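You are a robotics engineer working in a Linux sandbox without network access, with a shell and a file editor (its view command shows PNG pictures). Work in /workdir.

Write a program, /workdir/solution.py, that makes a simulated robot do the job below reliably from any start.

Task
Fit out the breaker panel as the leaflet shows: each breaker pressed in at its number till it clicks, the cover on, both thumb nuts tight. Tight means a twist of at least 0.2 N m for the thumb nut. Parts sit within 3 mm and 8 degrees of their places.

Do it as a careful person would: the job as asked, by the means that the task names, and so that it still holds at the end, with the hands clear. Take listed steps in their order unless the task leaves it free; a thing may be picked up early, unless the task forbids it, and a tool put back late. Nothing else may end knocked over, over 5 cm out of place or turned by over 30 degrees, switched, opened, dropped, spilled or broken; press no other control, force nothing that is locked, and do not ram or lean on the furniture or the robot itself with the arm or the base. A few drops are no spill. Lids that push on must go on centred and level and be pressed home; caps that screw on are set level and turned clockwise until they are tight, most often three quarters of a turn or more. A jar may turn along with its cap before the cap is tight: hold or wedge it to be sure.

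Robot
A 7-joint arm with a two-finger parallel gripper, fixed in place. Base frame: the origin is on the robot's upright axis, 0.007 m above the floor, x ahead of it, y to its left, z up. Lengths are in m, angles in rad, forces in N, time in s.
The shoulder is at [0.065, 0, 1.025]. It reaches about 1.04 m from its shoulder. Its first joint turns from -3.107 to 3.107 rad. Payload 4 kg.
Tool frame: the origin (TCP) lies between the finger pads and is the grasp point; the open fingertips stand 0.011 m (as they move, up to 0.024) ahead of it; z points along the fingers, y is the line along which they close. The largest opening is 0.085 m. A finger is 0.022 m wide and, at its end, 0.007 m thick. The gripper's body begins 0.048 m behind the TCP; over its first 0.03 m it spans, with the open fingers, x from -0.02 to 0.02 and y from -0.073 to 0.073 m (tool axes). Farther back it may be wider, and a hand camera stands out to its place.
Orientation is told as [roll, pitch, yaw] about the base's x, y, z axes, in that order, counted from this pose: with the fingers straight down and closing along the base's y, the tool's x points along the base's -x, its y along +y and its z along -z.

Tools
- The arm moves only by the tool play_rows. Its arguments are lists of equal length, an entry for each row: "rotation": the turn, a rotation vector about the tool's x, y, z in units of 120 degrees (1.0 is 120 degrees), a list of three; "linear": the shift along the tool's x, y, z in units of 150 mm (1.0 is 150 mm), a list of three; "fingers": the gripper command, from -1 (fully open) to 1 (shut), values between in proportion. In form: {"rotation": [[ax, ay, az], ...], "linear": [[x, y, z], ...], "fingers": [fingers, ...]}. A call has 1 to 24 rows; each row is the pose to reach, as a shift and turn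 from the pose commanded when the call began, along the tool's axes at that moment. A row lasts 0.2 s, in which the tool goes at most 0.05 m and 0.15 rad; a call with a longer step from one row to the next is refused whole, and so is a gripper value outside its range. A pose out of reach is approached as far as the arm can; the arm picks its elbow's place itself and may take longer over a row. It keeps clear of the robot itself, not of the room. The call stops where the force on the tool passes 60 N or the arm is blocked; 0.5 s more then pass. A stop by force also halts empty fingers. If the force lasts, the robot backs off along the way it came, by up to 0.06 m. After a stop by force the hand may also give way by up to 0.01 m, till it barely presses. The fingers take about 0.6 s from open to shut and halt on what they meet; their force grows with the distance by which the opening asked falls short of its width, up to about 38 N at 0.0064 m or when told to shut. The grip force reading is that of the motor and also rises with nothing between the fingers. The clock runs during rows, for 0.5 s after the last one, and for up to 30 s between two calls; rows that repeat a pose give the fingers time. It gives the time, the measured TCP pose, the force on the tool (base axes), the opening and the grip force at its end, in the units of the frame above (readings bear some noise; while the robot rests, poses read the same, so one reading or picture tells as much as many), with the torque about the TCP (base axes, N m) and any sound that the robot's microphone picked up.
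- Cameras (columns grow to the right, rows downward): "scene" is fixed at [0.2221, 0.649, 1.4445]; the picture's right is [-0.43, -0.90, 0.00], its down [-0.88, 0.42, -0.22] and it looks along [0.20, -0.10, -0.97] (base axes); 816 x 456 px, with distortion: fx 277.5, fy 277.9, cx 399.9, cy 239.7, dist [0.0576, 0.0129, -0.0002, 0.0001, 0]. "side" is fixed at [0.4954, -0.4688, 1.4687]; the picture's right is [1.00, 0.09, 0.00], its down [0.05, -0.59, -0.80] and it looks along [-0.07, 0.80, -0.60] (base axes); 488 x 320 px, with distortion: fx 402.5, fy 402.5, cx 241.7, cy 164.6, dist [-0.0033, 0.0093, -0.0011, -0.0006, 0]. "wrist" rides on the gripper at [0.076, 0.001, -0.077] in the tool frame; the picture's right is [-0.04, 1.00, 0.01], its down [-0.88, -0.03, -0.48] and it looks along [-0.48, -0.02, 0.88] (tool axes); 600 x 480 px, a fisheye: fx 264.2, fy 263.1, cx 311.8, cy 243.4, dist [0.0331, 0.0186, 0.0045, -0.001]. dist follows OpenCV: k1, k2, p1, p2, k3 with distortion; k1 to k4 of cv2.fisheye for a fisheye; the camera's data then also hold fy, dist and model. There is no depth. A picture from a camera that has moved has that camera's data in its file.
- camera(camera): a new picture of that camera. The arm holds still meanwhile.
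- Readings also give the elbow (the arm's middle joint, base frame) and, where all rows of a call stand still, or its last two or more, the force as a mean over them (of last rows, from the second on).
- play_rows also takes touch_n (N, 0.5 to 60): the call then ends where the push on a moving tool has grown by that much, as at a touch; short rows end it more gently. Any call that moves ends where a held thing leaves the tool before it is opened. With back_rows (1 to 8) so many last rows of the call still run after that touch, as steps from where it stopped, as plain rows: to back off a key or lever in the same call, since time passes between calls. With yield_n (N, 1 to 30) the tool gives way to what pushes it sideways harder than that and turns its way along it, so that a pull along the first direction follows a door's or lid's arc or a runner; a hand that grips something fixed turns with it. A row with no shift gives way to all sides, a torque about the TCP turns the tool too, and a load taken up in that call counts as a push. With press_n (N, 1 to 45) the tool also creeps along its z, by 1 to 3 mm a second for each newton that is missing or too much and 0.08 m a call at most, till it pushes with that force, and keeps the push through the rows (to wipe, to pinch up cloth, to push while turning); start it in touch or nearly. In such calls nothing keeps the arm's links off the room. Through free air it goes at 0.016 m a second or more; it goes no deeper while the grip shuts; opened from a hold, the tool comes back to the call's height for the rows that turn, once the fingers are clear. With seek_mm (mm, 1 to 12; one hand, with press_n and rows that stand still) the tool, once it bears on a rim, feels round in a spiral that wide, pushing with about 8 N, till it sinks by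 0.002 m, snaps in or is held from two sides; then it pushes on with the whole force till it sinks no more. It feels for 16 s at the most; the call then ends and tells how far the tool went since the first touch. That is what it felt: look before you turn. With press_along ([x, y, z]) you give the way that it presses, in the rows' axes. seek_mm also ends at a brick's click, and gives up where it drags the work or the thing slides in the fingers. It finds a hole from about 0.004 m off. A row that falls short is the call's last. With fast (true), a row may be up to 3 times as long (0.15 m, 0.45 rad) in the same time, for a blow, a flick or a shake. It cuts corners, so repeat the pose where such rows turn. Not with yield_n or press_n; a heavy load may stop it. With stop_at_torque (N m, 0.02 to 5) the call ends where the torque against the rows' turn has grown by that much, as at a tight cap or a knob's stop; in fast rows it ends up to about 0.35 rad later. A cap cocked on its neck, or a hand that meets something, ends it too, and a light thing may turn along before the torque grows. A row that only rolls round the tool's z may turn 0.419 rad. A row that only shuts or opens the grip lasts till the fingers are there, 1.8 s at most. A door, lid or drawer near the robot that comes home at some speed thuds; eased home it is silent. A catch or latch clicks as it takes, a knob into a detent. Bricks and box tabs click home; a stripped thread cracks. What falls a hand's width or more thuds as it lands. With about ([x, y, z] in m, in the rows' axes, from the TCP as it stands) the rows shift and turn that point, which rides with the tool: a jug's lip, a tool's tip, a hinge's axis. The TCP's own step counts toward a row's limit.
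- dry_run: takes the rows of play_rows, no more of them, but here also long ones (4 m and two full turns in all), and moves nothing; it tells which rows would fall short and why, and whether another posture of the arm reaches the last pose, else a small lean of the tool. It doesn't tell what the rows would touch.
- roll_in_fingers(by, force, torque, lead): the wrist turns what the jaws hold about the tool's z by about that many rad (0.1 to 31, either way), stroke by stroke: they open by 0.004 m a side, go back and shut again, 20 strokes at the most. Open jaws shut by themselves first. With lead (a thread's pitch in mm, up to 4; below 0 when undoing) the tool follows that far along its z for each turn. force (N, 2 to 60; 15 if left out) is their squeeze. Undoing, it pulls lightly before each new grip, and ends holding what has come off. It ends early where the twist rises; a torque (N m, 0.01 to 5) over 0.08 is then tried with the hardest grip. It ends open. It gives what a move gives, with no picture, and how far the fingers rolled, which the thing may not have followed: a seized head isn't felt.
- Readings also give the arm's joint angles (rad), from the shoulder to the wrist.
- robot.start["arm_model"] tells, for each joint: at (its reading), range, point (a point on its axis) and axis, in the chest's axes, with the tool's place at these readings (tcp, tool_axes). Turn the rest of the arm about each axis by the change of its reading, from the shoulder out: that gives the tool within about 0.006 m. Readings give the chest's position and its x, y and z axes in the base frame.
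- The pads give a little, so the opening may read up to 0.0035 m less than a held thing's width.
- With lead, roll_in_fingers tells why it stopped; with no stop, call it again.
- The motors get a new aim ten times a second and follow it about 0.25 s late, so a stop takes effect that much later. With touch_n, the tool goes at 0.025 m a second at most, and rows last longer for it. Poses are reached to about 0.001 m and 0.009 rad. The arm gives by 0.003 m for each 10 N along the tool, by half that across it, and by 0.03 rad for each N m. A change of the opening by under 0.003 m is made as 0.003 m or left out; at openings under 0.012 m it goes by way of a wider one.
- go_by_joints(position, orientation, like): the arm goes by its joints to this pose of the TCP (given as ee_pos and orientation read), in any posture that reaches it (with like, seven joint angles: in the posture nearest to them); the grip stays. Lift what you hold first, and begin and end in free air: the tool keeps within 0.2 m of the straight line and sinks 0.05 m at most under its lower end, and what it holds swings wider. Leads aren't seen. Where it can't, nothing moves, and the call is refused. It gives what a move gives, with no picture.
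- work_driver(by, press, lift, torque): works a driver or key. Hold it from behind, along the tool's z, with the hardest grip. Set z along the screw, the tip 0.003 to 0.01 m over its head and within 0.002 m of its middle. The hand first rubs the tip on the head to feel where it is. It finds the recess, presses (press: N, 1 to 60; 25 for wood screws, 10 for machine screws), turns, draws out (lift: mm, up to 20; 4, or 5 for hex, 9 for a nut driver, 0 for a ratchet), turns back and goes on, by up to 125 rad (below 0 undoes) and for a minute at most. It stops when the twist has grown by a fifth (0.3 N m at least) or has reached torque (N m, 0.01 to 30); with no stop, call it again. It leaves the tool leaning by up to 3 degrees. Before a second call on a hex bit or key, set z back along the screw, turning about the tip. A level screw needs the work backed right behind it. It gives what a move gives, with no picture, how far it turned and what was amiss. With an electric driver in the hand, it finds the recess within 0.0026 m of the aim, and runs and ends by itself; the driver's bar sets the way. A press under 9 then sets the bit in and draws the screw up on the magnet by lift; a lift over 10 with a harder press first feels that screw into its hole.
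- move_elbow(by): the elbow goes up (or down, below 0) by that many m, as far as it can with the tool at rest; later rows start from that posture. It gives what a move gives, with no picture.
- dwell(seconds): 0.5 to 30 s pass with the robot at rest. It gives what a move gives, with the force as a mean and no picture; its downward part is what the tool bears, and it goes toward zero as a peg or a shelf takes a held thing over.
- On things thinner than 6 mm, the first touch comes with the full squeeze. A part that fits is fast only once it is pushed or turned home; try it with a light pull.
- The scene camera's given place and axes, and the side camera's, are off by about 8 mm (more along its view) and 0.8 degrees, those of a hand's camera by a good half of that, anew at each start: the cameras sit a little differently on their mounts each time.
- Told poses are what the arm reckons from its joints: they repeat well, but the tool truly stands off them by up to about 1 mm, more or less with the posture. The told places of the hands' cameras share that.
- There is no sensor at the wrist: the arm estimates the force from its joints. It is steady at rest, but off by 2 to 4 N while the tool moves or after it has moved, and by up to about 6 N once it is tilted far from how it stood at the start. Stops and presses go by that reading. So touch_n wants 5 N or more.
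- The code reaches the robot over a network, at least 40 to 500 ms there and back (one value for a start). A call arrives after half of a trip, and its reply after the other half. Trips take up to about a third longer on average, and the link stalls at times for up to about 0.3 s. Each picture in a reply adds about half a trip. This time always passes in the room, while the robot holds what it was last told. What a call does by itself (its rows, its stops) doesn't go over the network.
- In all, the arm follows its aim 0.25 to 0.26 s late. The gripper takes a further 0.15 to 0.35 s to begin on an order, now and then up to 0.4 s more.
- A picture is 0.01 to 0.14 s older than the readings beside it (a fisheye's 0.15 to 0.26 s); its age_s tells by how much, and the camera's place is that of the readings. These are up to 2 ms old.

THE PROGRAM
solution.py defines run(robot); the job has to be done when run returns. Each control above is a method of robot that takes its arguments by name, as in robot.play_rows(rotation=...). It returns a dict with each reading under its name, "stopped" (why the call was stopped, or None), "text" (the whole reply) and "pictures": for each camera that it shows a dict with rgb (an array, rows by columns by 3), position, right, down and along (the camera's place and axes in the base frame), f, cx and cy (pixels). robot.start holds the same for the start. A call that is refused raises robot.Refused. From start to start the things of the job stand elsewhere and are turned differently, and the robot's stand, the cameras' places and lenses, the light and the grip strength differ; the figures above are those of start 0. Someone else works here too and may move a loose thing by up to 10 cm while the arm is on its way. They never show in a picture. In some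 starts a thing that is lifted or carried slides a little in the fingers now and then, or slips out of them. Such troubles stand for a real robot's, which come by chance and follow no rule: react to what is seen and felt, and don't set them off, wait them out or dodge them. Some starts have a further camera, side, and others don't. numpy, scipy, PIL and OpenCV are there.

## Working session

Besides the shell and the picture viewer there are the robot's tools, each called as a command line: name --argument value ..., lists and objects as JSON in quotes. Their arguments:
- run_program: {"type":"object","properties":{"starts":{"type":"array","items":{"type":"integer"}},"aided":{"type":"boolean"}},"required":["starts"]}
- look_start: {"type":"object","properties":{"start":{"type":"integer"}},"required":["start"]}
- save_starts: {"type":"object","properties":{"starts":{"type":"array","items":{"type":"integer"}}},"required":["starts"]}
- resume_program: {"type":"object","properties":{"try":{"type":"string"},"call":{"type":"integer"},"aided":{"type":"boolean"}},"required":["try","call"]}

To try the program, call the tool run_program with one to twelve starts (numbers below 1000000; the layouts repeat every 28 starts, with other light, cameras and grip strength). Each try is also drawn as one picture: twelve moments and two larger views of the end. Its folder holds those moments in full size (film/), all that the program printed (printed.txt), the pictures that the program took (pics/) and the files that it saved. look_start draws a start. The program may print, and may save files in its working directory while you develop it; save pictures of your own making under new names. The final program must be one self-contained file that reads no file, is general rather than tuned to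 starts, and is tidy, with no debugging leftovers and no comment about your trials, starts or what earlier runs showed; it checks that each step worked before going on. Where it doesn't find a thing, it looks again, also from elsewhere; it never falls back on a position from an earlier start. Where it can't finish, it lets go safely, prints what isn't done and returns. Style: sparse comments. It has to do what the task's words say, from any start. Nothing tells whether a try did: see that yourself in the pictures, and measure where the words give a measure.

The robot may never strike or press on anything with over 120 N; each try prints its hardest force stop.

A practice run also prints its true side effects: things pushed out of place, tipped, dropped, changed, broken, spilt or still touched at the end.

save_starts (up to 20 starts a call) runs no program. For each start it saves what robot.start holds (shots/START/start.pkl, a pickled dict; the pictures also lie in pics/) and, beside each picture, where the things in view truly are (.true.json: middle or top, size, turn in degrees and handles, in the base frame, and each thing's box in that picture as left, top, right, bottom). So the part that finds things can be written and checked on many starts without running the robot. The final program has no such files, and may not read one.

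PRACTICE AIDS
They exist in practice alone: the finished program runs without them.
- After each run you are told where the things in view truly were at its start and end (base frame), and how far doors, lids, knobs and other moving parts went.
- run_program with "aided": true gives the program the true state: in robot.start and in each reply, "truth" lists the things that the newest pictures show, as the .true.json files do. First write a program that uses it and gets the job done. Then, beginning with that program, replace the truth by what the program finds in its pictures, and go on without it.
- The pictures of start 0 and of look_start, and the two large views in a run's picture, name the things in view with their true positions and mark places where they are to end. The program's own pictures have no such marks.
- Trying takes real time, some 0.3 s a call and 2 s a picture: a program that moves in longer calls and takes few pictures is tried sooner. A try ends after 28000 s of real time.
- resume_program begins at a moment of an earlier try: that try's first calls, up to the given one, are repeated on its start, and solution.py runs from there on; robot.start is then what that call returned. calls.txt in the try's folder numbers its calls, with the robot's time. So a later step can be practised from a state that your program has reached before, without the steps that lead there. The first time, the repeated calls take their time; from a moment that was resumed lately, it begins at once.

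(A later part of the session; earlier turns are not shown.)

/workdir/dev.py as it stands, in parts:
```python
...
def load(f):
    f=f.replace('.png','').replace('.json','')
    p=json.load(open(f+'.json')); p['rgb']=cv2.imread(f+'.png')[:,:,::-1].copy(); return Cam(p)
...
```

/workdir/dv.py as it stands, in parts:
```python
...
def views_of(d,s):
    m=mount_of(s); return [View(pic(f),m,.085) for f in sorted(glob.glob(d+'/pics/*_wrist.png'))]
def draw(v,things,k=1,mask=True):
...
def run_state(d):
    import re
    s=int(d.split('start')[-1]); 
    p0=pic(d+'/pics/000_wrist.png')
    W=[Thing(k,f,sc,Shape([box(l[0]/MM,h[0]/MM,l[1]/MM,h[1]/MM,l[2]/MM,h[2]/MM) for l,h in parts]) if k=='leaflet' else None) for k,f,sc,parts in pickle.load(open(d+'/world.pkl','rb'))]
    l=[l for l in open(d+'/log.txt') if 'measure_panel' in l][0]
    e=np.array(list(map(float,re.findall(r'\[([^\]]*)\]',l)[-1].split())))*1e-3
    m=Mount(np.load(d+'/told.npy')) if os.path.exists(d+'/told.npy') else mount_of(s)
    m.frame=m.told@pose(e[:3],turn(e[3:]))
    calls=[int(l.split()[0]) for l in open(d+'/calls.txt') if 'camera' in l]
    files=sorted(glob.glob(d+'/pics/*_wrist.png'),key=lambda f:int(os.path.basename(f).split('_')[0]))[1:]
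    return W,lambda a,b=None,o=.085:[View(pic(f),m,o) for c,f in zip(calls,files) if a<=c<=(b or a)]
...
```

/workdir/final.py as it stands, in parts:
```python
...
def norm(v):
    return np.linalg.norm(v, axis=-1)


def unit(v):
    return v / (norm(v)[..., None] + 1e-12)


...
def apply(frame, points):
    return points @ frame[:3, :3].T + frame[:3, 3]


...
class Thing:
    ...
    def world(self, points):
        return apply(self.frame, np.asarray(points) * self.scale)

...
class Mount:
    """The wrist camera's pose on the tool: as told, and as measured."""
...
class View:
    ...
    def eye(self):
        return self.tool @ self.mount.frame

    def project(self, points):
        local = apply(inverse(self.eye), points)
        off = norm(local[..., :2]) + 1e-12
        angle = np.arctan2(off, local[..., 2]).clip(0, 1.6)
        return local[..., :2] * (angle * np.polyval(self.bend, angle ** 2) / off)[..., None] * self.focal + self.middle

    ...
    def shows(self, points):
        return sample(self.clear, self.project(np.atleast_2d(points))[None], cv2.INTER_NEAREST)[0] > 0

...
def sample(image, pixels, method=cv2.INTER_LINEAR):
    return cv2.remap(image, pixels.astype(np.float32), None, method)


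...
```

View /workdir/runs/024_start56/film.png

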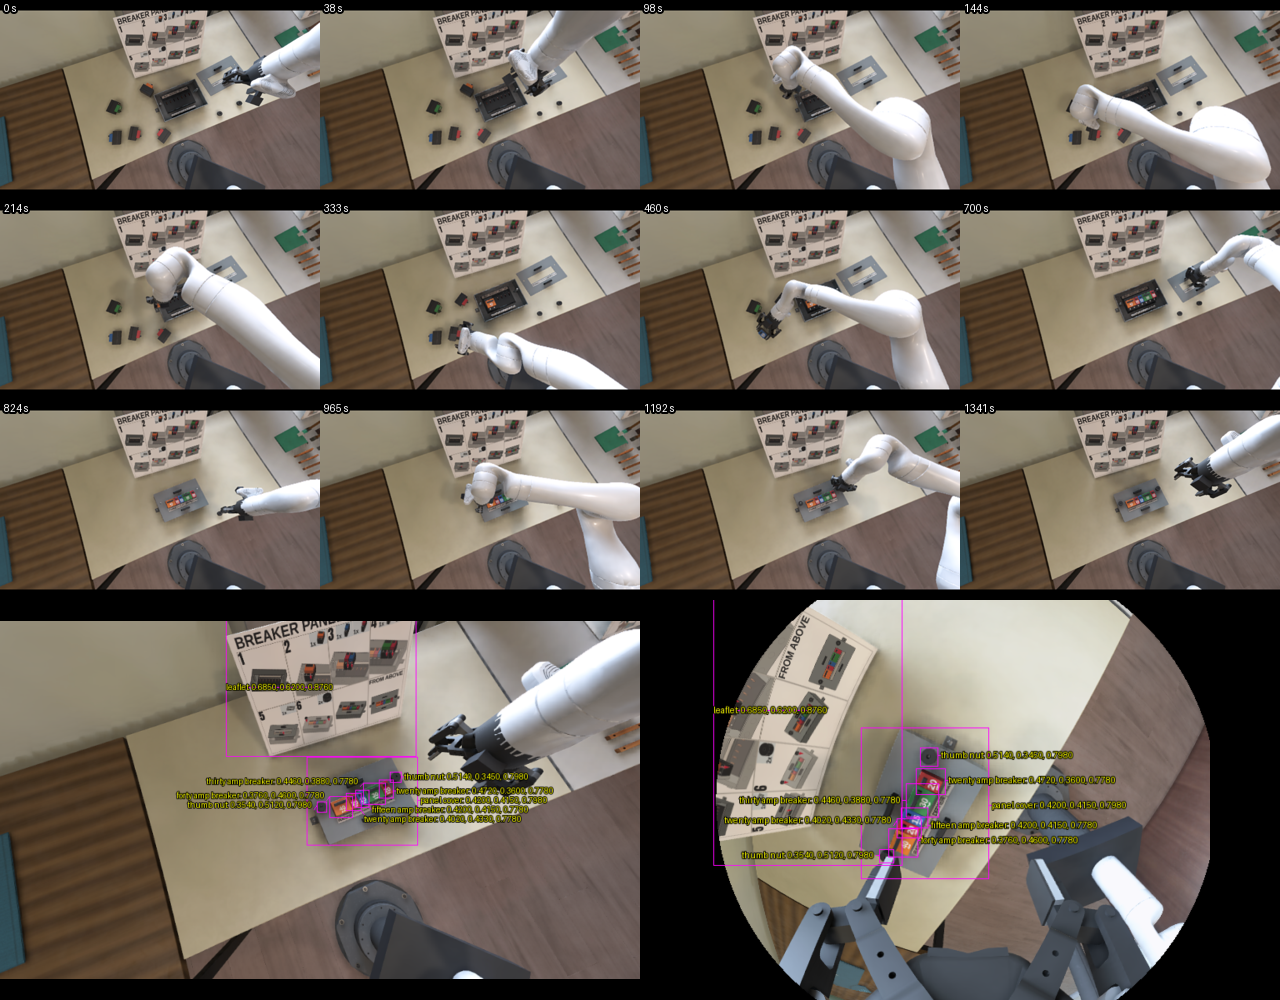

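```bash
cd /workdir && ls runs/024_start56 && ls runs/024_start56/film && ls runs/024_start56/pics | head -30 && cat dbg.py && cat lg.py && cat drop.py
```

```text
calls.txt
film
film.png
log.txt
pics
printed.txt
solution.py
told.npy
world.pkl
00_0s.png
01_38s.png
02_98s.png
03_144s.png
04_214s.png
05_333s.png
06_460s.png
07_700s.png
08_824s.png
09_965s.png
10_1192s.png
11_1341s.png
000_scene.json
000_scene.png
000_side.json
000_side.png
000_wrist.json
000_wrist.png
006_wrist.json
006_wrist.png
010_wrist.json
010_wrist.png
014_wrist.json
014_wrist.png
017_wrist.json
017_wrist.png
020_wrist.json
020_wrist.png
024_wrist.json
024_wrist.png
027_wrist.json
027_wrist.png
031_wrist.json
031_wrist.png
034_wrist.json
034_wrist.png
037_wrist.json
037_wrist.png
041_wrist.json
041_wrist.png
045_wrist.json
045_wrist.png


# ---- development logging
import re as _re, time as _time, traceback as _tb
np.set_printoptions(suppress=True, linewidth=200, precision=3)
_J=[None]; _LOG=[]; ATTEMPTS=4
def _log(*a):
    _LOG.append(_re.sub(r' +',' ',_re.sub(r'array|np.float64|[(),\']','',' '.join(map(str,a))))); open('log.txt','w').write('\n'.join(_LOG)+'\n')
def _d(a,b):
    m=inverse(b)@a; return np.r_[m[:3,3]*1e3,turn_of(m[:3,:3])*1e3].round(1)
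class _Robot:
    def __init__(s,r): s._r=r; s.start=r.start; s.Refused=r.Refused; s.n=0; s.last={}; s.truth=[]
    def __getattr__(s,k):
        def f(**kw):
            s.n+=1; r=getattr(s._r,k)(**kw)
            if 'clock' in r and 'ee_pos' in r: s.last=r
            if r.get('truth'): s.truth.append((s.n,r['truth']))
            if k!='dry_run' and r.get('stopped') or r.get('heard') or 'out of reach' in r.get('text','') or k=='roll_in_fingers':
                _log(f'   #{s.n} {k}',{q:v for q,v in r.items() if q not in('text','orientation','joint angles','mean force','ft_torque','clock','gripper_force','elbow','chest position','chest axes','pictures','truth',"joints allow a turn about the tool's z of") and v is not None and not q.startswith('stopped in')})
            return r
        return f
def _wrap(cls,name,after):
    f=getattr(cls,name)
    def g(self,*a,**k):
        j=_J[0]; held=j and j.held; t0=_time.process_time()
        try: r=f(self,*a,**k)
        except Setback as e: _log(f'#{j.arm.robot.n} SETBACK in {name}: {e}'); raise
        o=after(self,r,held,*a)
        dt=_time.process_time()-t0
        if o is not None: _log(f'#{j.arm.robot.n} t{j.arm.robot.last.get("clock",0):.0f} {name}',o,f'({dt:.0f}s)' if dt>4 else '')
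        return r
    setattr(cls,name,g)
_S=[0]; _sup=support
def support(*a): _S.append(round(float(_sup(*a)),2)); return _S[-1]
_W=[]
def _w(s,r,h,*a):
    import pickle
    if not _W: _W.append(1); pickle.dump([(t.kind,t.frame,t.scale,[(p.low,p.high) for p in t.shape.parts]) for t in s.others()],open('world.pkl','wb'))
    return [(t.kind,t.centre.round(3).tolist(),round(float(t.frame[2,2]),1)) for t in s.loose+s.leaflet]
_wrap(Job,'measure_panel',lambda s,r,h:(s.panel.frame[:3,3].round(4).tolist(),round(float(np.arctan2(s.panel.frame[1,0],s.panel.frame[0,0])),4),round(float(s.panel.scale),4),_S[-1],_d(s.arm.mount.frame,s.arm.mount.told)))
_wrap(Job,'survey',_w)
_wrap(Job,'close_look',lambda s,r,h,t:(t.kind,_S[-2:],_d(r.frame,t.frame)))
_wrap(Job,'pick',lambda s,r,h,t,g:r and (s.arm.opening,_S[-1],_d(s.held.frame,inverse(g.frame)),np.round(s.arm.robot.last['joint angles'],1)))
def _p(s,r,h,*a):
    t,r=r; return f"{t.kind} c{r.cost:.1f} w{r.grip.width:.3f} o{r.grip.opening:.3f} {to_polar(t.frame@r.grip.frame).round(2)} -> {r.target and (round(r.target.frame[2,2]),to_polar(r.target.frame@r.grip.frame).round(2))}"
_wrap(Job,'plan',_p)
_wrap(Arm,'allows',lambda s,r,h,p:None if r else to_polar(p[-1]).round(2))
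_wrap(Job,'find',lambda s,r,h,f,v,*a:(len(v),[(t.kind,c) for c,t in distinct(f,.4)]))
_wrap(Job,'start_thread',lambda s,r,h,p:(bool(r),_d(s.arm.frame@s.held.frame,p)))
_wrap(Job,'tighten',lambda s,r,h,f,l:(r,_T[-22:],len(_T),_T.clear()))
_T=[]
_wrap(Arm,'roll',lambda s,r,h,j,*a:_T.append(s.twist) if j==0 else None)
_F=[]; _bf=best_fit
def best_fit(*a,**k): _F[:]=_F[-1:]+[_bf(*a,**k)]; return _F[-1]
_wrap(Job,'remeasure',lambda s,r,h,v:([f[0] for f in _F],_d(_F[-1][1].frame,v.tool@h.frame),'' if s.held is h else ('TAKEN',_d(s.held.frame,h.frame))))
_wrap(Job,'confirm',lambda s,r,h,k,o:(k,_F[-1][0],_d(_F[-1][1].frame,s.place_of(o))))
_wrap(Job,'press_again',lambda s,r,h:1)
_wrap(Job,'sight',lambda s,r,h,v,o,*a:_d(r,s.place_of(o)))
_wrap(Job,'press',lambda s,r,h,p:(r,s.arm.force,_d(s.arm.frame@s.held.frame,p)))
_wrap(Arm,'settle',lambda s,r,h,g:_d(s.frame,g) if h else None)
def run(robot):
    t0=_time.time(); job=_J[0]=Job(_Robot(robot))
    np.save('told.npy',job.arm.mount.told)
    try: job.run()
    except Exception: print(_tb.format_exc()[-700:])
    print('LEFT',[k for k,_ in job.steps],f'{_time.time()-t0:.0f}s')
import sys,re,pickle
d=sys.argv[1]; a=int(sys.argv[2]); b=int(sys.argv[3]) if len(sys.argv)>3 else 99999
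for l in open(f'runs/{d}/log.txt'):
    n=int(re.search(r'#(\d+)',l).group(1))
    if a<=n<=b and not re.search(r' (sight|settle|survey None)|SETBACK in pick: the .* not where',l): print(re.sub(r'; the commanded.*?ee_pos','',re.sub(r'leaflet \[.*','',l.strip()))[:170])

# ---- development only: let go of parts on the way, to practise finding them again
import random as _rnd, pickle as _pk
_Q={'b':[.4,2],'cover':[.8,1],'nut':[.6,2]}
_travel=Job.travel
def _t(s,goal):
    q=s.held and _Q.get(s.held.kind,_Q['b'])
    if q and q[1] and norm((goal[:3,3]-s.panel.centre)[:2])<.14 and _rnd.random()<q[0]:
        q[1]-=1; arm=s.arm; path=s.planner().route(goal,arm.opening,s.held); k=int(len(path)*_rnd.uniform(.45,.95))
        arm.follow(path[:k]); arm.jaws=arm.opening+.012; _log(f'#{arm.robot.n} DROP {s.held.kind} {k}/{len(path)}')
        arm.play((path+path[-1:]*3)[k:k+4]); raise Setback('let go on purpose')
    _travel(s,goal)
Job.travel=_t
_wrap(Job,'survey',lambda s,r,h,*a:_pk.dump(s.arm.robot.truth,open('truth.pkl','wb')))
_conf=Job.confirm
def _c(s,k,o):
    _conf(s,k,o)
    if k==15 and _rnd.random()<.3: s.arm.popped=True
Job.confirm=_c
```

```bash
cd /workdir && for d in runs/024_*; do echo "== $d"; grep -E "SETBACK|thud|pop|crack|start_thread|press False|confirm|tighten" $d/log.txt | grep -vE "confirm (40|20|15|30)" | sed -E 's/; the commanded.*ee_pos//' | cut -c1-190; done | head -220
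```

```text
== runs/024_start50
#491 t752 confirm cover 0.83 [-0.3 -1.5 -1.5 -4.5 1.7 -0.4] 
#516 t796 start_thread True [ -0.2 0.7 7.3 1.9 2.3 -1201.1] 
#612 t1036 tighten None [-0.09 -0.1 -0.06 -0.03 0.01 -0.03 -0.08 -0.03 -0.12 0.01 -0.37 0.17 0.25 0.38 0.35 0.07 -0.55 0.37 0.39 0.61 0.47 0.63] 53 None 
#615 t1040 confirm nut 0.86 [-0.9 -0.6 0.3 -1.2 -0. 5.5] 
#636 t1087 start_thread False [-14.7 -1. 24.5 22.1 9.4 -2. ] 
#646 t1113 start_thread True [ 0.8 -2.1 6.9 2.6 -5.1 -1198.1] 
#746 t1352 tighten None [-0.01 -0.1 -0.1 -0.08 -0.19 0.11 0.06 -0.07 0.37 0.49 -0.27 0.48 0.14 0.18 0.37 0.67 -0.68 0.49 0.68 0.44 0.55 0.53] 54 None 
#749 t1356 confirm nut 0.81 [1.1 0.2 0.5 0.4 0.2 2.7] 
== runs/024_start51
#471 t638 confirm cover 0.75 [-1.1 -0.7 -0.8 -6.2 2.9 0.8] 
#497 t691 start_thread True [ -0.8 0.9 6.2 19.7 6.1 -1211. ] 
#575 t883 tighten None [-0.09 -0.11 -0.1 -0.1 -0.13 -0.06 -0.08 -0.09 -0.14 0.02 0.08 0.12 0.14 -0.11 0.12 -0.17 -0.53 0.21 0.37 0.44 0.63 0.68] 41 None 
#578 t886 confirm nut 0.8 [-1.7 -0.1 0.4 0.3 -0.1 0.9] 
#603 t930 start_thread True [ 1.5 0.3 6.5 5.5 -1.6 -1188.9] 
#679 t1132 tighten None [-0.13 -0.12 -0.13 -0.06 0.08 -0.01 0.13 0.1 0.16 -0.04 -0.04 0.17 0.05 0.0 0.04 0.13 0.48 0.17 0.38 0.42 0.73 0.81] 40 None 
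#682 t1135 confirm nut 0.82 [ 1.1 0. 0. -0.5 0.8 -0.6] 
== runs/024_start52
#274 SETBACK in close_look: the 30 A breaker is not where it was
#274 SETBACK in pick: the 30 A breaker is not where it was
#452 SETBACK in pick: the part slipped out of the fingers
#515 t664 confirm cover 0.79 [-0.1 -0.3 1.3 3.4 -7.6 10.3] 
#544 t715 start_thread True [ -0.2 0.8 5.6 7.2 2.8 -1203.9] 
#622 t902 tighten None [-0.04 -0.05 0.0 0.05 0.06 -0.02 -0.03 -0.03 -0.1 0.11 0.01 0.02 -0.03 0.03 0.01 -0.03 -0.18 0.53 0.66 0.63 0.76 0.84] 41 None 
#625 t905 confirm nut 0.8 [-0.8 -0. 0.2 -0.2 -0.2 1.6] 
#652 t954 start_thread True [ -0. 0.3 5.9 1.6 5.5 -1208.2] 
#740 t1146 tighten None [0.03 -0.06 -0.14 0.09 0.06 0.01 0.0 0.04 0.0 0.08 -0.35 0.46 0.4 0.43 0.45 0.54 -0.23 0.68 0.55 0.86 0.61 0.87] 47 None 
#743 t1149 confirm nut 0.79 [ 1.1 -0.1 0.7 0.3 0.1 -1.8] 
== runs/024_start53
#515 t836 confirm cover 0.86 [-1.3 0.1 0. -6.2 3.5 1.2] 
#543 t894 start_thread True [ -0.3 -0.2 6.2 15.7 29.2 -1228.1] 
#651 t1148 tighten None [0.25 0.22 0.19 0.34 -0.33 0.1 0.3 0.33 0.43 0.57 -0.15 0.2 0.29 0.37 0.35 0.24 -0.41 0.29 0.38 0.46 0.4 0.34] 60 None 
#654 t1151 confirm nut 0.83 [-0.7 0.1 0. 0.2 -0.5 -0.2] 
#678 t1196 start_thread True [ 1.3 -0.5 6.1 -2.8 7.2 -1203.4] 
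#776 t1428 tighten None [-0.09 -0.13 -0.2 -0.13 -0.08 0.1 0.21 0.12 0.36 0.45 -0.43 0.26 0.46 0.34 0.27 0.1 -0.57 0.47 0.81 0.72 0.84 0.63] 53 None 
#779 t1431 confirm nut 0.76 [1.4 0.3 0.4 0.1 0.1 0.5] 
== runs/024_start54
#432 t517 confirm cover 0.86 [ 0.2 0.8 0.8 -4. 2.6 0.5] 
#460 t567 start_thread True [ -0.2 -0.1 5.9 6.7 8.1 -1215.6] 
#550 t760 tighten None [-0.03 0.11 0.03 -0.05 0.0 -0.07 -0.04 -0.09 -0.05 0.02 -0.41 0.0 0.05 0.59 0.38 0.7 -0.62 0.33 0.58 0.51 0.48 0.71] 48 None 
#553 t763 confirm nut 0.82 [-0. -0.7 0.3 -0.1 0. -0.1] 
#580 t800 start_thread True [ 0.2 0.6 6.6 5. 3.7 -1198.8] 
#670 t992 tighten None [-0.07 -0.08 -0.14 -0.1 -0.18 -0.03 -0.04 -0.01 -0.07 -0.19 -0.07 0.46 0.14 0.45 0.43 0.32 -0.6 0.38 0.28 0.41 0.67 0.68] 48 None 
#673 t995 confirm nut 0.82 [ 0.6 0. 0.6 0.3 -0.1 -1.8] 
== runs/024_start55
#442 t721 confirm cover 0.81 [ 0.4 1.2 1.3 5.6 1.2 -0.2] 
#468 t768 start_thread True [ -0.6 -0.8 4.7 -1.9 -2.3 -1195.6] 
#554 t980 tighten None [0.13 -0.04 0.11 0.23 -0.12 0.3 0.36 0.19 0.43 0.49 -0.32 0.23 0.29 0.6 0.7 0.25 -0.41 0.78 0.74 0.73 0.61 0.78] 47 None 
#557 t983 confirm nut 0.84 [-0.6 -0.1 -0. -0. -0.5 3.2] 
#585 t1031 start_thread True [ -0.2 -0. 5. 3. 2.4 -1202.1] 
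#661 t1227 tighten None [-0.01 0.09 0.02 0.04 0.08 0.05 0.03 -0.07 -0.02 -0.02 -0.17 0.32 0.38 0.37 0.39 0.42 -0.07 0.6 0.59 0.35 0.56 0.58] 41 None 
#664 t1230 confirm nut 0.78 [ 0.9 -0.2 0.4 0.2 -0.1 -2.3] 
== runs/024_start56
#108 SETBACK in pick: the part slipped out of the fingers
 #214 play_rows {stopped: stopped in row 6: the held thing left the tool: [0.3358 0.555 0.899] contact_force: [0.6 1.9 -1.9] opening: 0.0 heard: thud}
#507 t674 press False [-2.7 -3.3 12.6] [ 0.8 0.4 12. 1.8 -8.3 -2. ] 
#533 SETBACK in pick: the cover is not in the fingers as it should be
#623 t818 confirm cover 0.8 [ 0.7 0.8 0.1 -4.8 5.5 -4.7] 
#651 t870 start_thread True [ -0.3 -0.8 5.5 12.7 1.2 -1215.1] 
#747 t1088 tighten None [0.08 0.04 -0.05 0.02 -0.36 0.36 0.57 0.26 0.38 0.44 -0.41 0.32 0.31 0.31 0.37 0.68 -0.5 0.47 0.58 0.42 0.58 0.63] 52 None 
#750 t1092 confirm nut 0.84 [-0.4 -0.6 0.1 -0. -0.6 -1.7] 
#778 t1134 start_thread True [ -0.3 -0.3 6. 3.3 6.1 -1195.9] 
#870 t1334 tighten None [0.01 0.26 -0.11 0.07 -0.13 -0.01 -0.03 -0.11 0.02 -0.16 -0.15 0.18 0.19 0.35 0.32 0.37 -0.52 0.57 0.48 0.76 0.86 0.64] 50 None 
#873 t1337 confirm nut 0.76 [ 1.4 -0.1 0.2 0.6 0.3 2. ] 
== runs/024_start57
#119 SETBACK in pick: the fingers met something beside the 20 A breaker
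#433 t543 confirm cover 0.89 [-0.3 1.7 0.2 -8.3 2.2 0.5] 
#462 t595 start_thread True [ -0. -1. 4.5 -12.8 -40.8 -1189.3] 
#542 t768 tighten None [-0.06 -0.04 0.0 -0.05 -0.06 0.0 -0.03 0.04 -0.03 -0.15 -0.15 0.05 0.22 0.2 0.25 0.34 -0.42 0.42 0.49 0.39 0.57 0.56] 43 None 
#545 t771 confirm nut 0.81 [-0.4 0.6 -0.2 -0.6 -0.9 3.1] 
#570 t804 start_thread True [ 0.2 -0.4 5.1 -0.2 2.1 -1195. ] 
#648 t969 tighten None [-0.08 -0.08 -0.07 0.03 0.04 0.0 0.0 0.02 0.0 -0.01 -0.25 0.02 0.07 0.24 0.09 0.27 -0.32 0.34 0.47 0.46 0.51 0.68] 42 None 
#651 t972 confirm nut 0.78 [ 1. -0.2 0.2 0. 0. -2.9] 
== runs/024_start58
#471 t548 confirm cover 0.77 [ 0.9 -0.3 1.2 3.7 -17.5 10.5] 
#498 t596 start_thread True [ -1.2 0.8 4.8 -3.4 -20.6 -1208.9] 
#588 t782 tighten None [0.01 0.07 -0.18 -0.13 -0.5 0.39 0.23 0.22 0.21 0.32 -0.5 -0.02 0.18 0.35 0.52 0.57 -0.28 0.23 0.36 0.2 0.34 0.35] 50 None 
#591 t785 confirm nut 0.82 [-1.1 0.5 -0.1 -0.1 -0.5 1.7] 
#616 t831 start_thread True [ -0.5 0.3 4.9 16.2 -14.6 -1227.9] 
#708 t1018 tighten None [0.13 0.17 -0.13 0.15 -0.13 -0.01 -0.07 -0.11 -0.1 0.2 -0.5 0.39 0.29 0.4 0.35 0.26 -0.47 0.43 0.6 0.56 0.57 0.38] 50 None 
#711 t1020 confirm nut 0.77 [ 1. -1.2 0.3 0.3 0.1 -4.1] 
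== runs/024_start59
#461 t548 confirm cover 0.74 [-0. -1.4 -0.2 -3.5 -1.2 -1.4] 
#488 t588 start_thread True [ -1.2 -0.2 7.1 -4.1 -12.2 -1196.7] 
#570 t781 tighten None [0.01 -0.06 -0.19 -0.03 -0.02 0.17 0.07 0.02 -0.02 0.09 -0.01 0.09 0.08 0.0 -0.15 0.03 -0.32 0.49 0.53 0.66 0.81 0.49] 43 None 
#573 t784 confirm nut 0.79 [-0.8 0.6 0.3 0.3 -0.2 -3.8] 
#598 t820 start_thread True [ 0.9 -0.5 7.5 3.9 -7.1 -1203.4] 
#690 t1022 tighten None [0.01 0.13 -0.1 0.14 0.09 -0.05 0.02 -0.02 0.14 -0.33 0.13 0.32 0.24 0.26 0.47 0.44 -0.42 0.42 0.54 0.56 0.67 0.61] 49 None 
#693 t1025 confirm nut 0.8 [ 1.5 -0.5 0.2 -0.1 0.3 1.2] 
== runs/024_start60
#472 t602 confirm cover 0.86 [ 0.4 0.4 -0.3 1.5 -3.1 0.9] 
#499 t651 start_thread True [ -0.7 -1.3 5.2 5. 3.7 -1220.1] 
#573 t813 tighten None [0.02 -0.05 0.13 0.03 0.08 -0.08 0.05 -0.15 0.14 0.17 -0.28 0.13 0.18 0.68 0.55 0.46 -0.44 0.41 0.55 0.54 0.67 0.57] 40 None 
#576 t816 confirm nut 0.84 [-0.2 0.4 0.2 -0.2 -0.3 4.2] 
#601 t852 start_thread True [ -0.2 0.5 5.3 3.2 0.3 -1196.7] 
#675 t1009 tighten None [0.05 0.17 0.07 0.02 0.11 0.13 0.21 0.11 0.1 -0.02 -0.12 0.49 0.49 0.24 0.37 0.06 -0.47 0.65 0.49 0.67 0.85 0.75] 40 None 
#678 t1012 confirm nut 0.81 [ 0.5 0.1 0.6 0.4 -0.1 -3.7] 
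== runs/024_start61
#455 t698 confirm cover 0.91 [-0.4 -0.1 -0. -3.1 2.9 -0.8] 
#482 t756 start_thread True [ 0.2 -0.2 6.1 8.5 -3.5 -1212.9] 
#562 t960 tighten None [-0.03 -0.04 -0.1 -0.09 -0.08 -0.07 0.07 0.0 -0.01 -0.07 -0.07 -0.1 0.03 0.09 -0.12 -0.02 -0.53 0.41 0.48 0.5 0.59 0.6] 42 None 
#565 t964 confirm nut 0.81 [-0.8 -0.4 0.3 0.2 -0. -0.2] 
#590 t1007 start_thread True [ 0.1 -0.9 6.9 -11.7 -10.8 -1197.3] 
#678 t1222 tighten None [-0.05 -0.05 0.02 0.05 0.01 -0.05 0.0 -0.09 -0.03 0.08 -0.16 0.3 0.36 0.33 0.47 0.26 -0.52 0.33 0.51 0.39 0.64 0.66] 47 None 
#681 t1226 confirm nut 0.8 [ 0.7 -0.5 0.6 0.4 0.1 5.9] 
```

```bash
cd /workdir && python lg.py 024_start50 616 650; echo; python lg.py 024_start57 100 165; echo; python lg.py 024_start56 495 560; echo; grep -h "left the tool" runs/024_*/log.txt | sed -E 's/; the commanded.*ee_pos//' | cut -c1-200
```

```text
#616 t1040 plan nut c0.1 w0.028 o0.050 [-0.4 0.44 0.76 0.04 0. 0. ] -> None
#619 t1046 close_look nut [0.86 0.71] [-0.5 0.3 0.2 0. 0. -9. ]
#627 t1059 pick 0.0279 0.76 [-0.3 -0.1 0.5 -4.4 -1.3 -6.3] [-1.1 1.1 -1.3 1.8 1.2 1.2 -1. ]
#630 t1063 remeasure [0.77 0.79] [ 0.5 0.7 4. -125.8 99.2 -1.8]
#636 t1087 remeasure [0.77 0.79] [ 0.4 0.6 3.6 -111.1 85.6 10.5]
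#636 t1087 start_thread False [-14.7 -1. 24.5 22.1 9.4 -2. ]
#640 play_rows {stopped: stopped in row 3: it sank and bears again or is held from two sides: [0.6172 0.0208 0.832] contact_force: [-0.5 0.5 -1.6] opening: 0.0279 the too
#646 t1113 start_thread True [ 0.8 -2.1 6.9 2.6 -5.1 -1198.1]

#105 play_rows {ee_pos: [0.5285 0.2383 0.8187] contact_force: [-9.2 -1.4 26.4] opening: 0.0425 heard: snap}
#105 t131 press True [-9.2 -1.4 26.4] [-0.3 -0.2 0.1 1.8 1.7 5.4]
#109 t135 confirm 40 0.9 [ 0.7 0.4 0.7 1.4 -0.2 0.3]
#111 t135 plan 20 c1.7 w0.043 o0.065 [ 0.72 0.65 0.77 -0.72 -0. 0. ] -> 0 [ 0.78 0.64 0.77 1.58 0. -0. ]
#114 t140 close_look 20 [0.88 0.81] [-0.2 1.2 -0.6 0.5 0. 0. ]
#119 play_rows {stopped: "stopped in row 2: the force on the tool changed by as much as was asked: [0.5497 0.4321 0.7814] contact_force: [-2.2 -1.0 -0.9] opening: 0.0648}
#119 SETBACK in pick: the fingers met something beside the 20 A breaker
#140 t169 find 6 [cover 0.94 20 0.87 nut 0.85 nut 0.83 20 0.82 30 0.78 15 0.77] 9s
#140 t169 survey [20 [0.584 0.411 0.752] 0.0 20 [0.398 0.427 0.752] 0.0 15 [0.427 0.592 0.752] 0.0 30 [0.675 0.454 0.765] 0.0 cover [0.607 -0.195 0.75] 1.0 nut [0.383 -0.
#142 t169 plan 20 c2.6 w0.075 o0.085 [ 0.91 0.54 0.76 -0.56 -0.53 0.33] -> 1 [ 0.92 0.55 0.77 -1.7 -0.12 -0.93]
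#145 t182 close_look 20 [0.91 0.82] [ 0.4 0.6 -0.7 -2.2 -0. -0. ]
#153 t193 pick 0.0752 0.69 [-0.4 0.6 0.4 1.7 3. -0.2] [-2.3 -1.3 -2.7 0.6 -0.6 1.9 -0.2]
#156 t199 remeasure [0.82 0.94] [-0.9 -0. 0.1 -0.5 17.9 1.1]
#162 t206 plan 20 c0.5 w0.043 o0.065 [0.9 0.54 0.81 1.45 0. 0. ] -> None

#495 t660 remeasure [0.8 0.86] [-0.4 -0.2 0.2 2.5 13.7 0.3]
#501 t668 remeasure [0.86 0.92] [ 1.7 -0.4 1.4 -1.6 -12.1 -1.1]
#507 t674 press False [-2.7 -3.3 12.6] [ 0.8 0.4 12. 1.8 -8.3 -2. ]
#510 t676 remeasure [0.92 0.92] [ 1.9 -0.4 1.5 -2.2 -14.1 -0.1]
#519 play_rows {ee_pos: [0.4716 0.361 0.8101] contact_force: [-4.4 -0.3 12.8] opening: 0.0415 heard: snap}
#519 t685 press True [-4.4 -0.3 12.8] [-1. -0.2 0.3 -2.3 2.7 5. ]
#523 t688 confirm 20 0.89 [ 0.3 0.5 0.9 5.1 -3.1 17.9]
#524 t688 plan cover c0.4 w0.012 o0.034 [ 0.29 0.61 0.76 -0.99 0. 0. ] -> None
#527 t692 close_look cover [0.89 0.92] [ 0.5 -0.8 0.2 0. 0. -2.4]
#533 SETBACK in pick: the cover is not in the fingers as it should be
#555 t722 find 6 [cover 0.93 nut 0.86 nut 0.85] 9s
#555 t722 survey [cover [0.671 0.141 0.742] 1.0 nut [0.437 0.168 0.74] 1.0 nut [0.54 0.079 0.74] 1.0 
#557 t722 plan cover c0.1 w0.012 o0.034 [ 0.27 0.67 0.76 -0.97 0. 0. ] -> None

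 #319 play_rows {stopped: stopped in row 8: the held thing left the tool: [0.5936 0.3534 0.8366] contact_force: [-1.3 1.2 -0.5] opening: 0.02}
 #452 play_rows {stopped: stopped in row 4: the held thing left the tool: [0.4771 0.2629 0.8039] contact_force: [1.5 0.9 -0.8] opening: 0.0}
 #118 play_rows {stopped: stopped in row 4: the held thing left the tool: [0.6094 0.2357 0.912] contact_force: [-0.1 -0.4 0.5] opening: 0.0}
 #108 play_rows {stopped: stopped in row 4: the held thing left the tool: [0.2575 0.6002 0.8303] contact_force: [-0.7 0.8 -1.3] opening: 0.0309}
 #214 play_rows {stopped: stopped in row 6: the held thing left the tool: [0.3358 0.555 0.899] contact_force: [0.6 1.9 -1.9] opening: 0.0 heard: thud}
 #572 play_rows {stopped: stopped in row 4: the held thing left the tool: [0.6699 0.2347 0.8484] contact_force: [1.8 0.2 -1.5] opening: 0.0}
 #93 play_rows {stopped: stopped in row 24: the held thing left the tool: [0.1514 0.5902 0.9018] contact_force: [-0.6 0.1 1.1] opening: 0.0}
 #245 play_rows {stopped: stopped in row 14: the held thing left the tool: [-0.0231 0.5681 0.8314] contact_force: [-1.2 0.1 1.0] opening: 0.0}
 #278 play_rows {stopped: stopped in row 19: the held thing left the tool: [0.0836 0.6119 0.8405] contact_force: [-1.3 1.0 -0.2] opening: 0.0}
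```

```bash
cd /workdir && awk 'length>120 {print FILENAME": "FNR": "length}' p/*.py; python - <<'E'
import ast,re,collections
src=open('final.py').read()
t=ast.parse(src)
names=collections.Counter(re.findall(r'[A-Za-z_][A-Za-z_0-9]*',src))
for n in ast.walk(t):
    if isinstance(n,(ast.FunctionDef,ast.ClassDef)) and names[n.name]<2: print('unused def',n.name)
    if isinstance(n,ast.Name) and isinstance(n.ctx,ast.Store) and names[n.id]<2: print('unused name',n.id)
    if isinstance(n,ast.Attribute) and isinstance(n.ctx,ast.Store) and names[n.attr]<2: print('unused attr',n.attr)
E
python -m pyflakes final.py 2>&1 | head; grep -n "#" final.py | grep -v -- "----"
```

```text
p/a_head.py: 186: 121
p/c_find.py: 183: 121
p/c_find.py: 206: 121
p/f_job.py: 66: 128
p/f_job.py: 78: 121
python3.13: No module named pyflakes
22:# The leaflet's plan, in its order: rating, and the middle of its seat along the panel.
832:# Ways to hold a part: cost, closing axis, width, middle, and a plane that the fingertips stay beyond.
970:                # A load stays close over the table until it has to be raised.
```

```bash
cd /workdir && sed -n '628,648p' runs/024_start50/calls.txt | cut -c1-330; grep -E "^ ?#6(3[0-9]|4[0-6]) " runs/024_start50/log.txt | cut -c1-420; echo; grep -h "the tool went\|it sank\|gave up\|drags" runs/024_*/log.txt | sed -E 's/; the commanded.*ee_pos//' | cut -c1-260
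```

```text
628 1059.5 s dry_run
629 1063.0 s play_rows
630 1063.3 s camera
631 1065.6 s play_rows
632 1067.0 s play_rows
633 1068.2 s play_rows
634 1086.3 s play_rows
635 1087.4 s play_rows
636 1087.8 s camera
637 1090.1 s play_rows
638 1091.3 s play_rows
639 1092.7 s play_rows
640 1105.4 s play_rows
641 1106.5 s play_rows
642 1108.8 s play_rows
643 1110.0 s play_rows
644 1111.1 s play_rows
645 1112.1 s play_rows
646 1113.2 s play_rows
647 1114.7 s play_rows
648 1117.5 s play_rows
#630 t1063 sight [-0.5 0.1 0.1 0. 0. 1.1] 
#630 t1063 remeasure [0.77 0.79] [ 0.5 0.7 4. -125.8 99.2 -1.8] 
#633 t1068 settle [-0.1 0.6 -0.3 -2. 7. 2.1] 
#636 t1087 remeasure [0.77 0.79] [ 0.4 0.6 3.6 -111.1 85.6 10.5] 
#636 t1087 start_thread False [-14.7 -1. 24.5 22.1 9.4 -2. ] 
#639 t1093 settle [-0.3 0. 0.1 0. 3. -0.9] 
 #640 play_rows {stopped: stopped in row 3: it sank and bears again or is held from two sides; the commanded pose is now the measured one ee_pos: [0.6172 0.0208 0.832] contact_force: [-0.5 0.5 -1.6] opening: 0.0279 the tool went since the first touch: [-0.003 -0.0011 -0.0043]}
#646 t1113 start_thread True [ 0.8 -2.1 6.9 2.6 -5.1 -1198.1] 

 #510 play_rows {stopped: stopped in row 3: it sank and bears again or is held from two sides: [0.6305 0.264 0.8326] contact_force: [-0.2 0.5 -1.3] opening: 0.0279 the tool went since the first touch: [0.0 0.0 0.0]}
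 #640 play_rows {stopped: stopped in row 3: it sank and bears again or is held from two sides: [0.6172 0.0208 0.832] contact_force: [-0.5 0.5 -1.6] opening: 0.0279 the tool went since the first touch: [-0.003 -0.0011 -0.0043]}
 #597 play_rows {stopped: stopped in row 3: it sank and bears again or is held from two sides: [0.4813 0.271 0.8297] contact_force: [0.2 -0.5 1.8] opening: 0.0283 the tool went since the first touch: [0.0014 -0.0021 -0.0046]}
 #672 play_rows {stopped: stopped in row 3: it sank and bears again or is held from two sides: [0.6439 0.1042 0.8362] contact_force: [-1.7 -0.1 1.1] opening: 0.026 the tool went since the first touch: [-0.0016 -0.0027 -0.0044]}
 #574 play_rows {stopped: stopped in row 3: it sank and bears again or is held from two sides: [0.4847 -0.0847 0.8388] contact_force: [1.0 -2.2 0.6] opening: 0.0279 the tool went since the first touch: [-0.0002 0.0 0.0]}
 #462 play_rows {stopped: stopped in row 3: it sank and bears again or is held from two sides: [0.3231 0.4928 0.8204] contact_force: [1.0 0.1 1.5] opening: 0.0252 the tool went since the first touch: [-0.0015 0.0002 -0.0052]}
 #579 play_rows {stopped: stopped in row 3: it sank and bears again or is held from two sides: [0.4813 0.3397 0.8203] contact_force: [1.4 0.6 0.1] opening: 0.0244 the tool went since the first touch: [-0.0008 -0.0003 -0.0047]}
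 #772 play_rows {stopped: stopped in row 3: it sank and bears again or is held from two sides: [0.5138 0.3449 0.8216] contact_force: [1.2 0.6 -0.8] opening: 0.0255 the tool went since the first touch: [-0.0011 -0.0017 -0.0046]}
 #564 play_rows {stopped: stopped in row 3: it sank and bears again or is held from two sides: [0.5447 0.0551 0.8337] contact_force: [-1.6 -0.4 -0.4] opening: 0.0272 the tool went since the first touch: [-0.0011 -0.0002 -0.005]}
 #482 play_rows {stopped: stopped in row 3: it sank and bears again or is held from two sides: [0.535 0.3147 0.8275] contact_force: [-0.1 -0.4 3.1] opening: 0.0272 the tool went since the first touch: [-0.0011 0.0014 -0.0041]}
 #592 play_rows {stopped: stopped in row 3: it sank and bears again or is held from two sides: [0.5587 0.0714 0.8278] contact_force: [-0.2 0.4 1.0] opening: 0.0276 the tool went since the first touch: [-0.0007 -0.0003 -0.0033]}
 #595 play_rows {stopped: stopped in row 3: it sank and bears again or is held from two sides: [0.3409 0.4231 0.8243] contact_force: [-0.3 0.3 -0.1] opening: 0.0261 the tool went since the first touch: [0.0001 -0.0001 0.0]}
 #584 play_rows {stopped: stopped in row 3: it sank and bears again or is held from two sides: [0.4145 0.4008 0.8386] contact_force: [-0.8 -0.1 2.5] opening: 0.0275 the tool went since the first touch: [0.0002 -0.001 -0.0043]}
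```

```bash
cd /workdir && cat ed.py && python - <<'E'
import glob,pickle,json,numpy as np,cv2,os
exec(open('final.py').read())
tiles=[]
for d in sorted(glob.glob('runs/024_*'))+sorted(glob.glob('runs/020_*'))+sorted(glob.glob('runs/022_*'))[:4]:
    W=pickle.load(open(d+'/world.pkl','rb'))
    L=[w for w in W if w[0]=='leaflet']
    if not L: print('no leaflet',d); continue
    _,F,_,parts=L[0]
    told=np.load(d+'/told.npy'); m=Mount(told)
    fs=sorted(glob.glob(d+'/pics/*_wrist.png'))[1:22]
    x0,x1=parts[0][0][0],parts[0][1][0]
    xs=np.linspace((x0+x1)/2+.03,(x0+x1)/2+.25,260); zs=np.linspace(.115,0,150)
    g=np.stack(np.broadcast_arrays(xs[None],zs[:,None]*np.tan(.53),zs[:,None]),-1)
    pts=apply(F,g); best=None
    for f in fs:
        p=json.load(open(f[:-4]+'.json')); p['rgb']=cv2.imread(f)[...,::-1]
        v=View(p,m,.085); c=pts[75,130]
        n=F[:3,:3]@np.array([0,-np.cos(.53),np.sin(.53)])
        s=v.shows(pts[::30,::30].reshape(-1,3)).mean()**3*(unit(v.eye[:3,3]-c)@n)/norm(v.eye[:3,3]-c)
        if not best or s>best[0]: best=(s,v)
    v=best[1]; t=sample(v.rgb,v.project(pts)).astype(np.uint8)[...,::-1].copy()
    cv2.putText(t,d.split('start')[1],(2,14),0,.5,(0,0,255),2); tiles.append(t)
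while len(tiles)%6: tiles.append(tiles[0]*0)
cv2.imwrite('leaf_m.png',np.vstack([np.hstack(tiles[i:i+6]) for i in range(0,len(tiles),6)]))
E
```

```text
def sub(f,a,b):
    f='/workdir/p/'+f+'.py'; s=open(f).read(); assert s.count(a)==1,(f,a,s.count(a)); open(f,'w').write(s.replace(a,b))
def cut(f,a,b,new):
    f='/workdir/p/'+f+'.py'; s=open(f).read(); i=s.index(a); j=s.index(b,i) if b else len(s); open(f,'w').write(s[:i]+new+s[j:])Traceback (most recent call last):
  File "<stdin>", line 9, in <module>
    fid = stack.enter_context(open(os.fspath(file), "rb"))
                              ~~~~^^^^^^^^^^^^^^^^^^^^^^^
FileNotFoundError: [Errno 2] No such file or directory: 'runs/020_start40/told.npy'
```

View /workdir/leaf_m.png

```text
The path /workdir/leaf_m.png does not exist. Please provide a valid path.
```

```bash
cd /workdir && cat > lm.py <<'E'
import glob,pickle,json,numpy as np,cv2,os,sys
exec(open('final.py').read())
tiles=[]
for d in [d for a in sys.argv[1:] for d in sorted(glob.glob(f'runs/{a}_*'))]:
    if not os.path.exists(d+'/world.pkl'): continue
    W=pickle.load(open(d+'/world.pkl','rb'))
    L=[w for w in W if w[0]=='leaflet']
    if not L: print('no leaflet',d); continue
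    _,F,_,parts=L[0]
    told=np.load(d+'/told.npy'); m=Mount(told)
    fs=sorted(glob.glob(d+'/pics/*_wrist.png'))[1:22]
    x0,x1=parts[0][0][0],parts[0][1][0]
    xs=np.linspace((x0+x1)/2+.03,(x0+x1)/2+.25,260); zs=np.linspace(.115,0,150)
    g=np.stack(np.broadcast_arrays(xs[None],zs[:,None]*np.tan(.53),zs[:,None]),-1)
    pts=apply(F,g); best=None
    for f in fs:
        p=json.load(open(f[:-4]+'.json')); p['rgb']=cv2.imread(f)[...,::-1]
        v=View(p,m,.085); c=pts[75,130]
        n=F[:3,:3]@np.array([0,-np.cos(.53),np.sin(.53)])
        s=v.shows(pts[::30,::30].reshape(-1,3)).mean()**3*(unit(v.eye[:3,3]-c)@n)/norm(v.eye[:3,3]-c)
        if not best or s>best[0]: best=(s,v)
    v=best[1]; t=sample(v.rgb,v.project(pts)).astype(np.uint8)[...,::-1].copy()
    cv2.putText(t,d.split('start')[1],(2,14),0,.5,(0,0,255),2); tiles.append(t)
while len(tiles)%6: tiles.append(tiles[0]*0)
cv2.imwrite('leaf_m.png',np.vstack([np.hstack(tiles[i:i+6]) for i in range(0,len(tiles),6)]))
E
python lm.py 024 022
```

```text
(no output)
```

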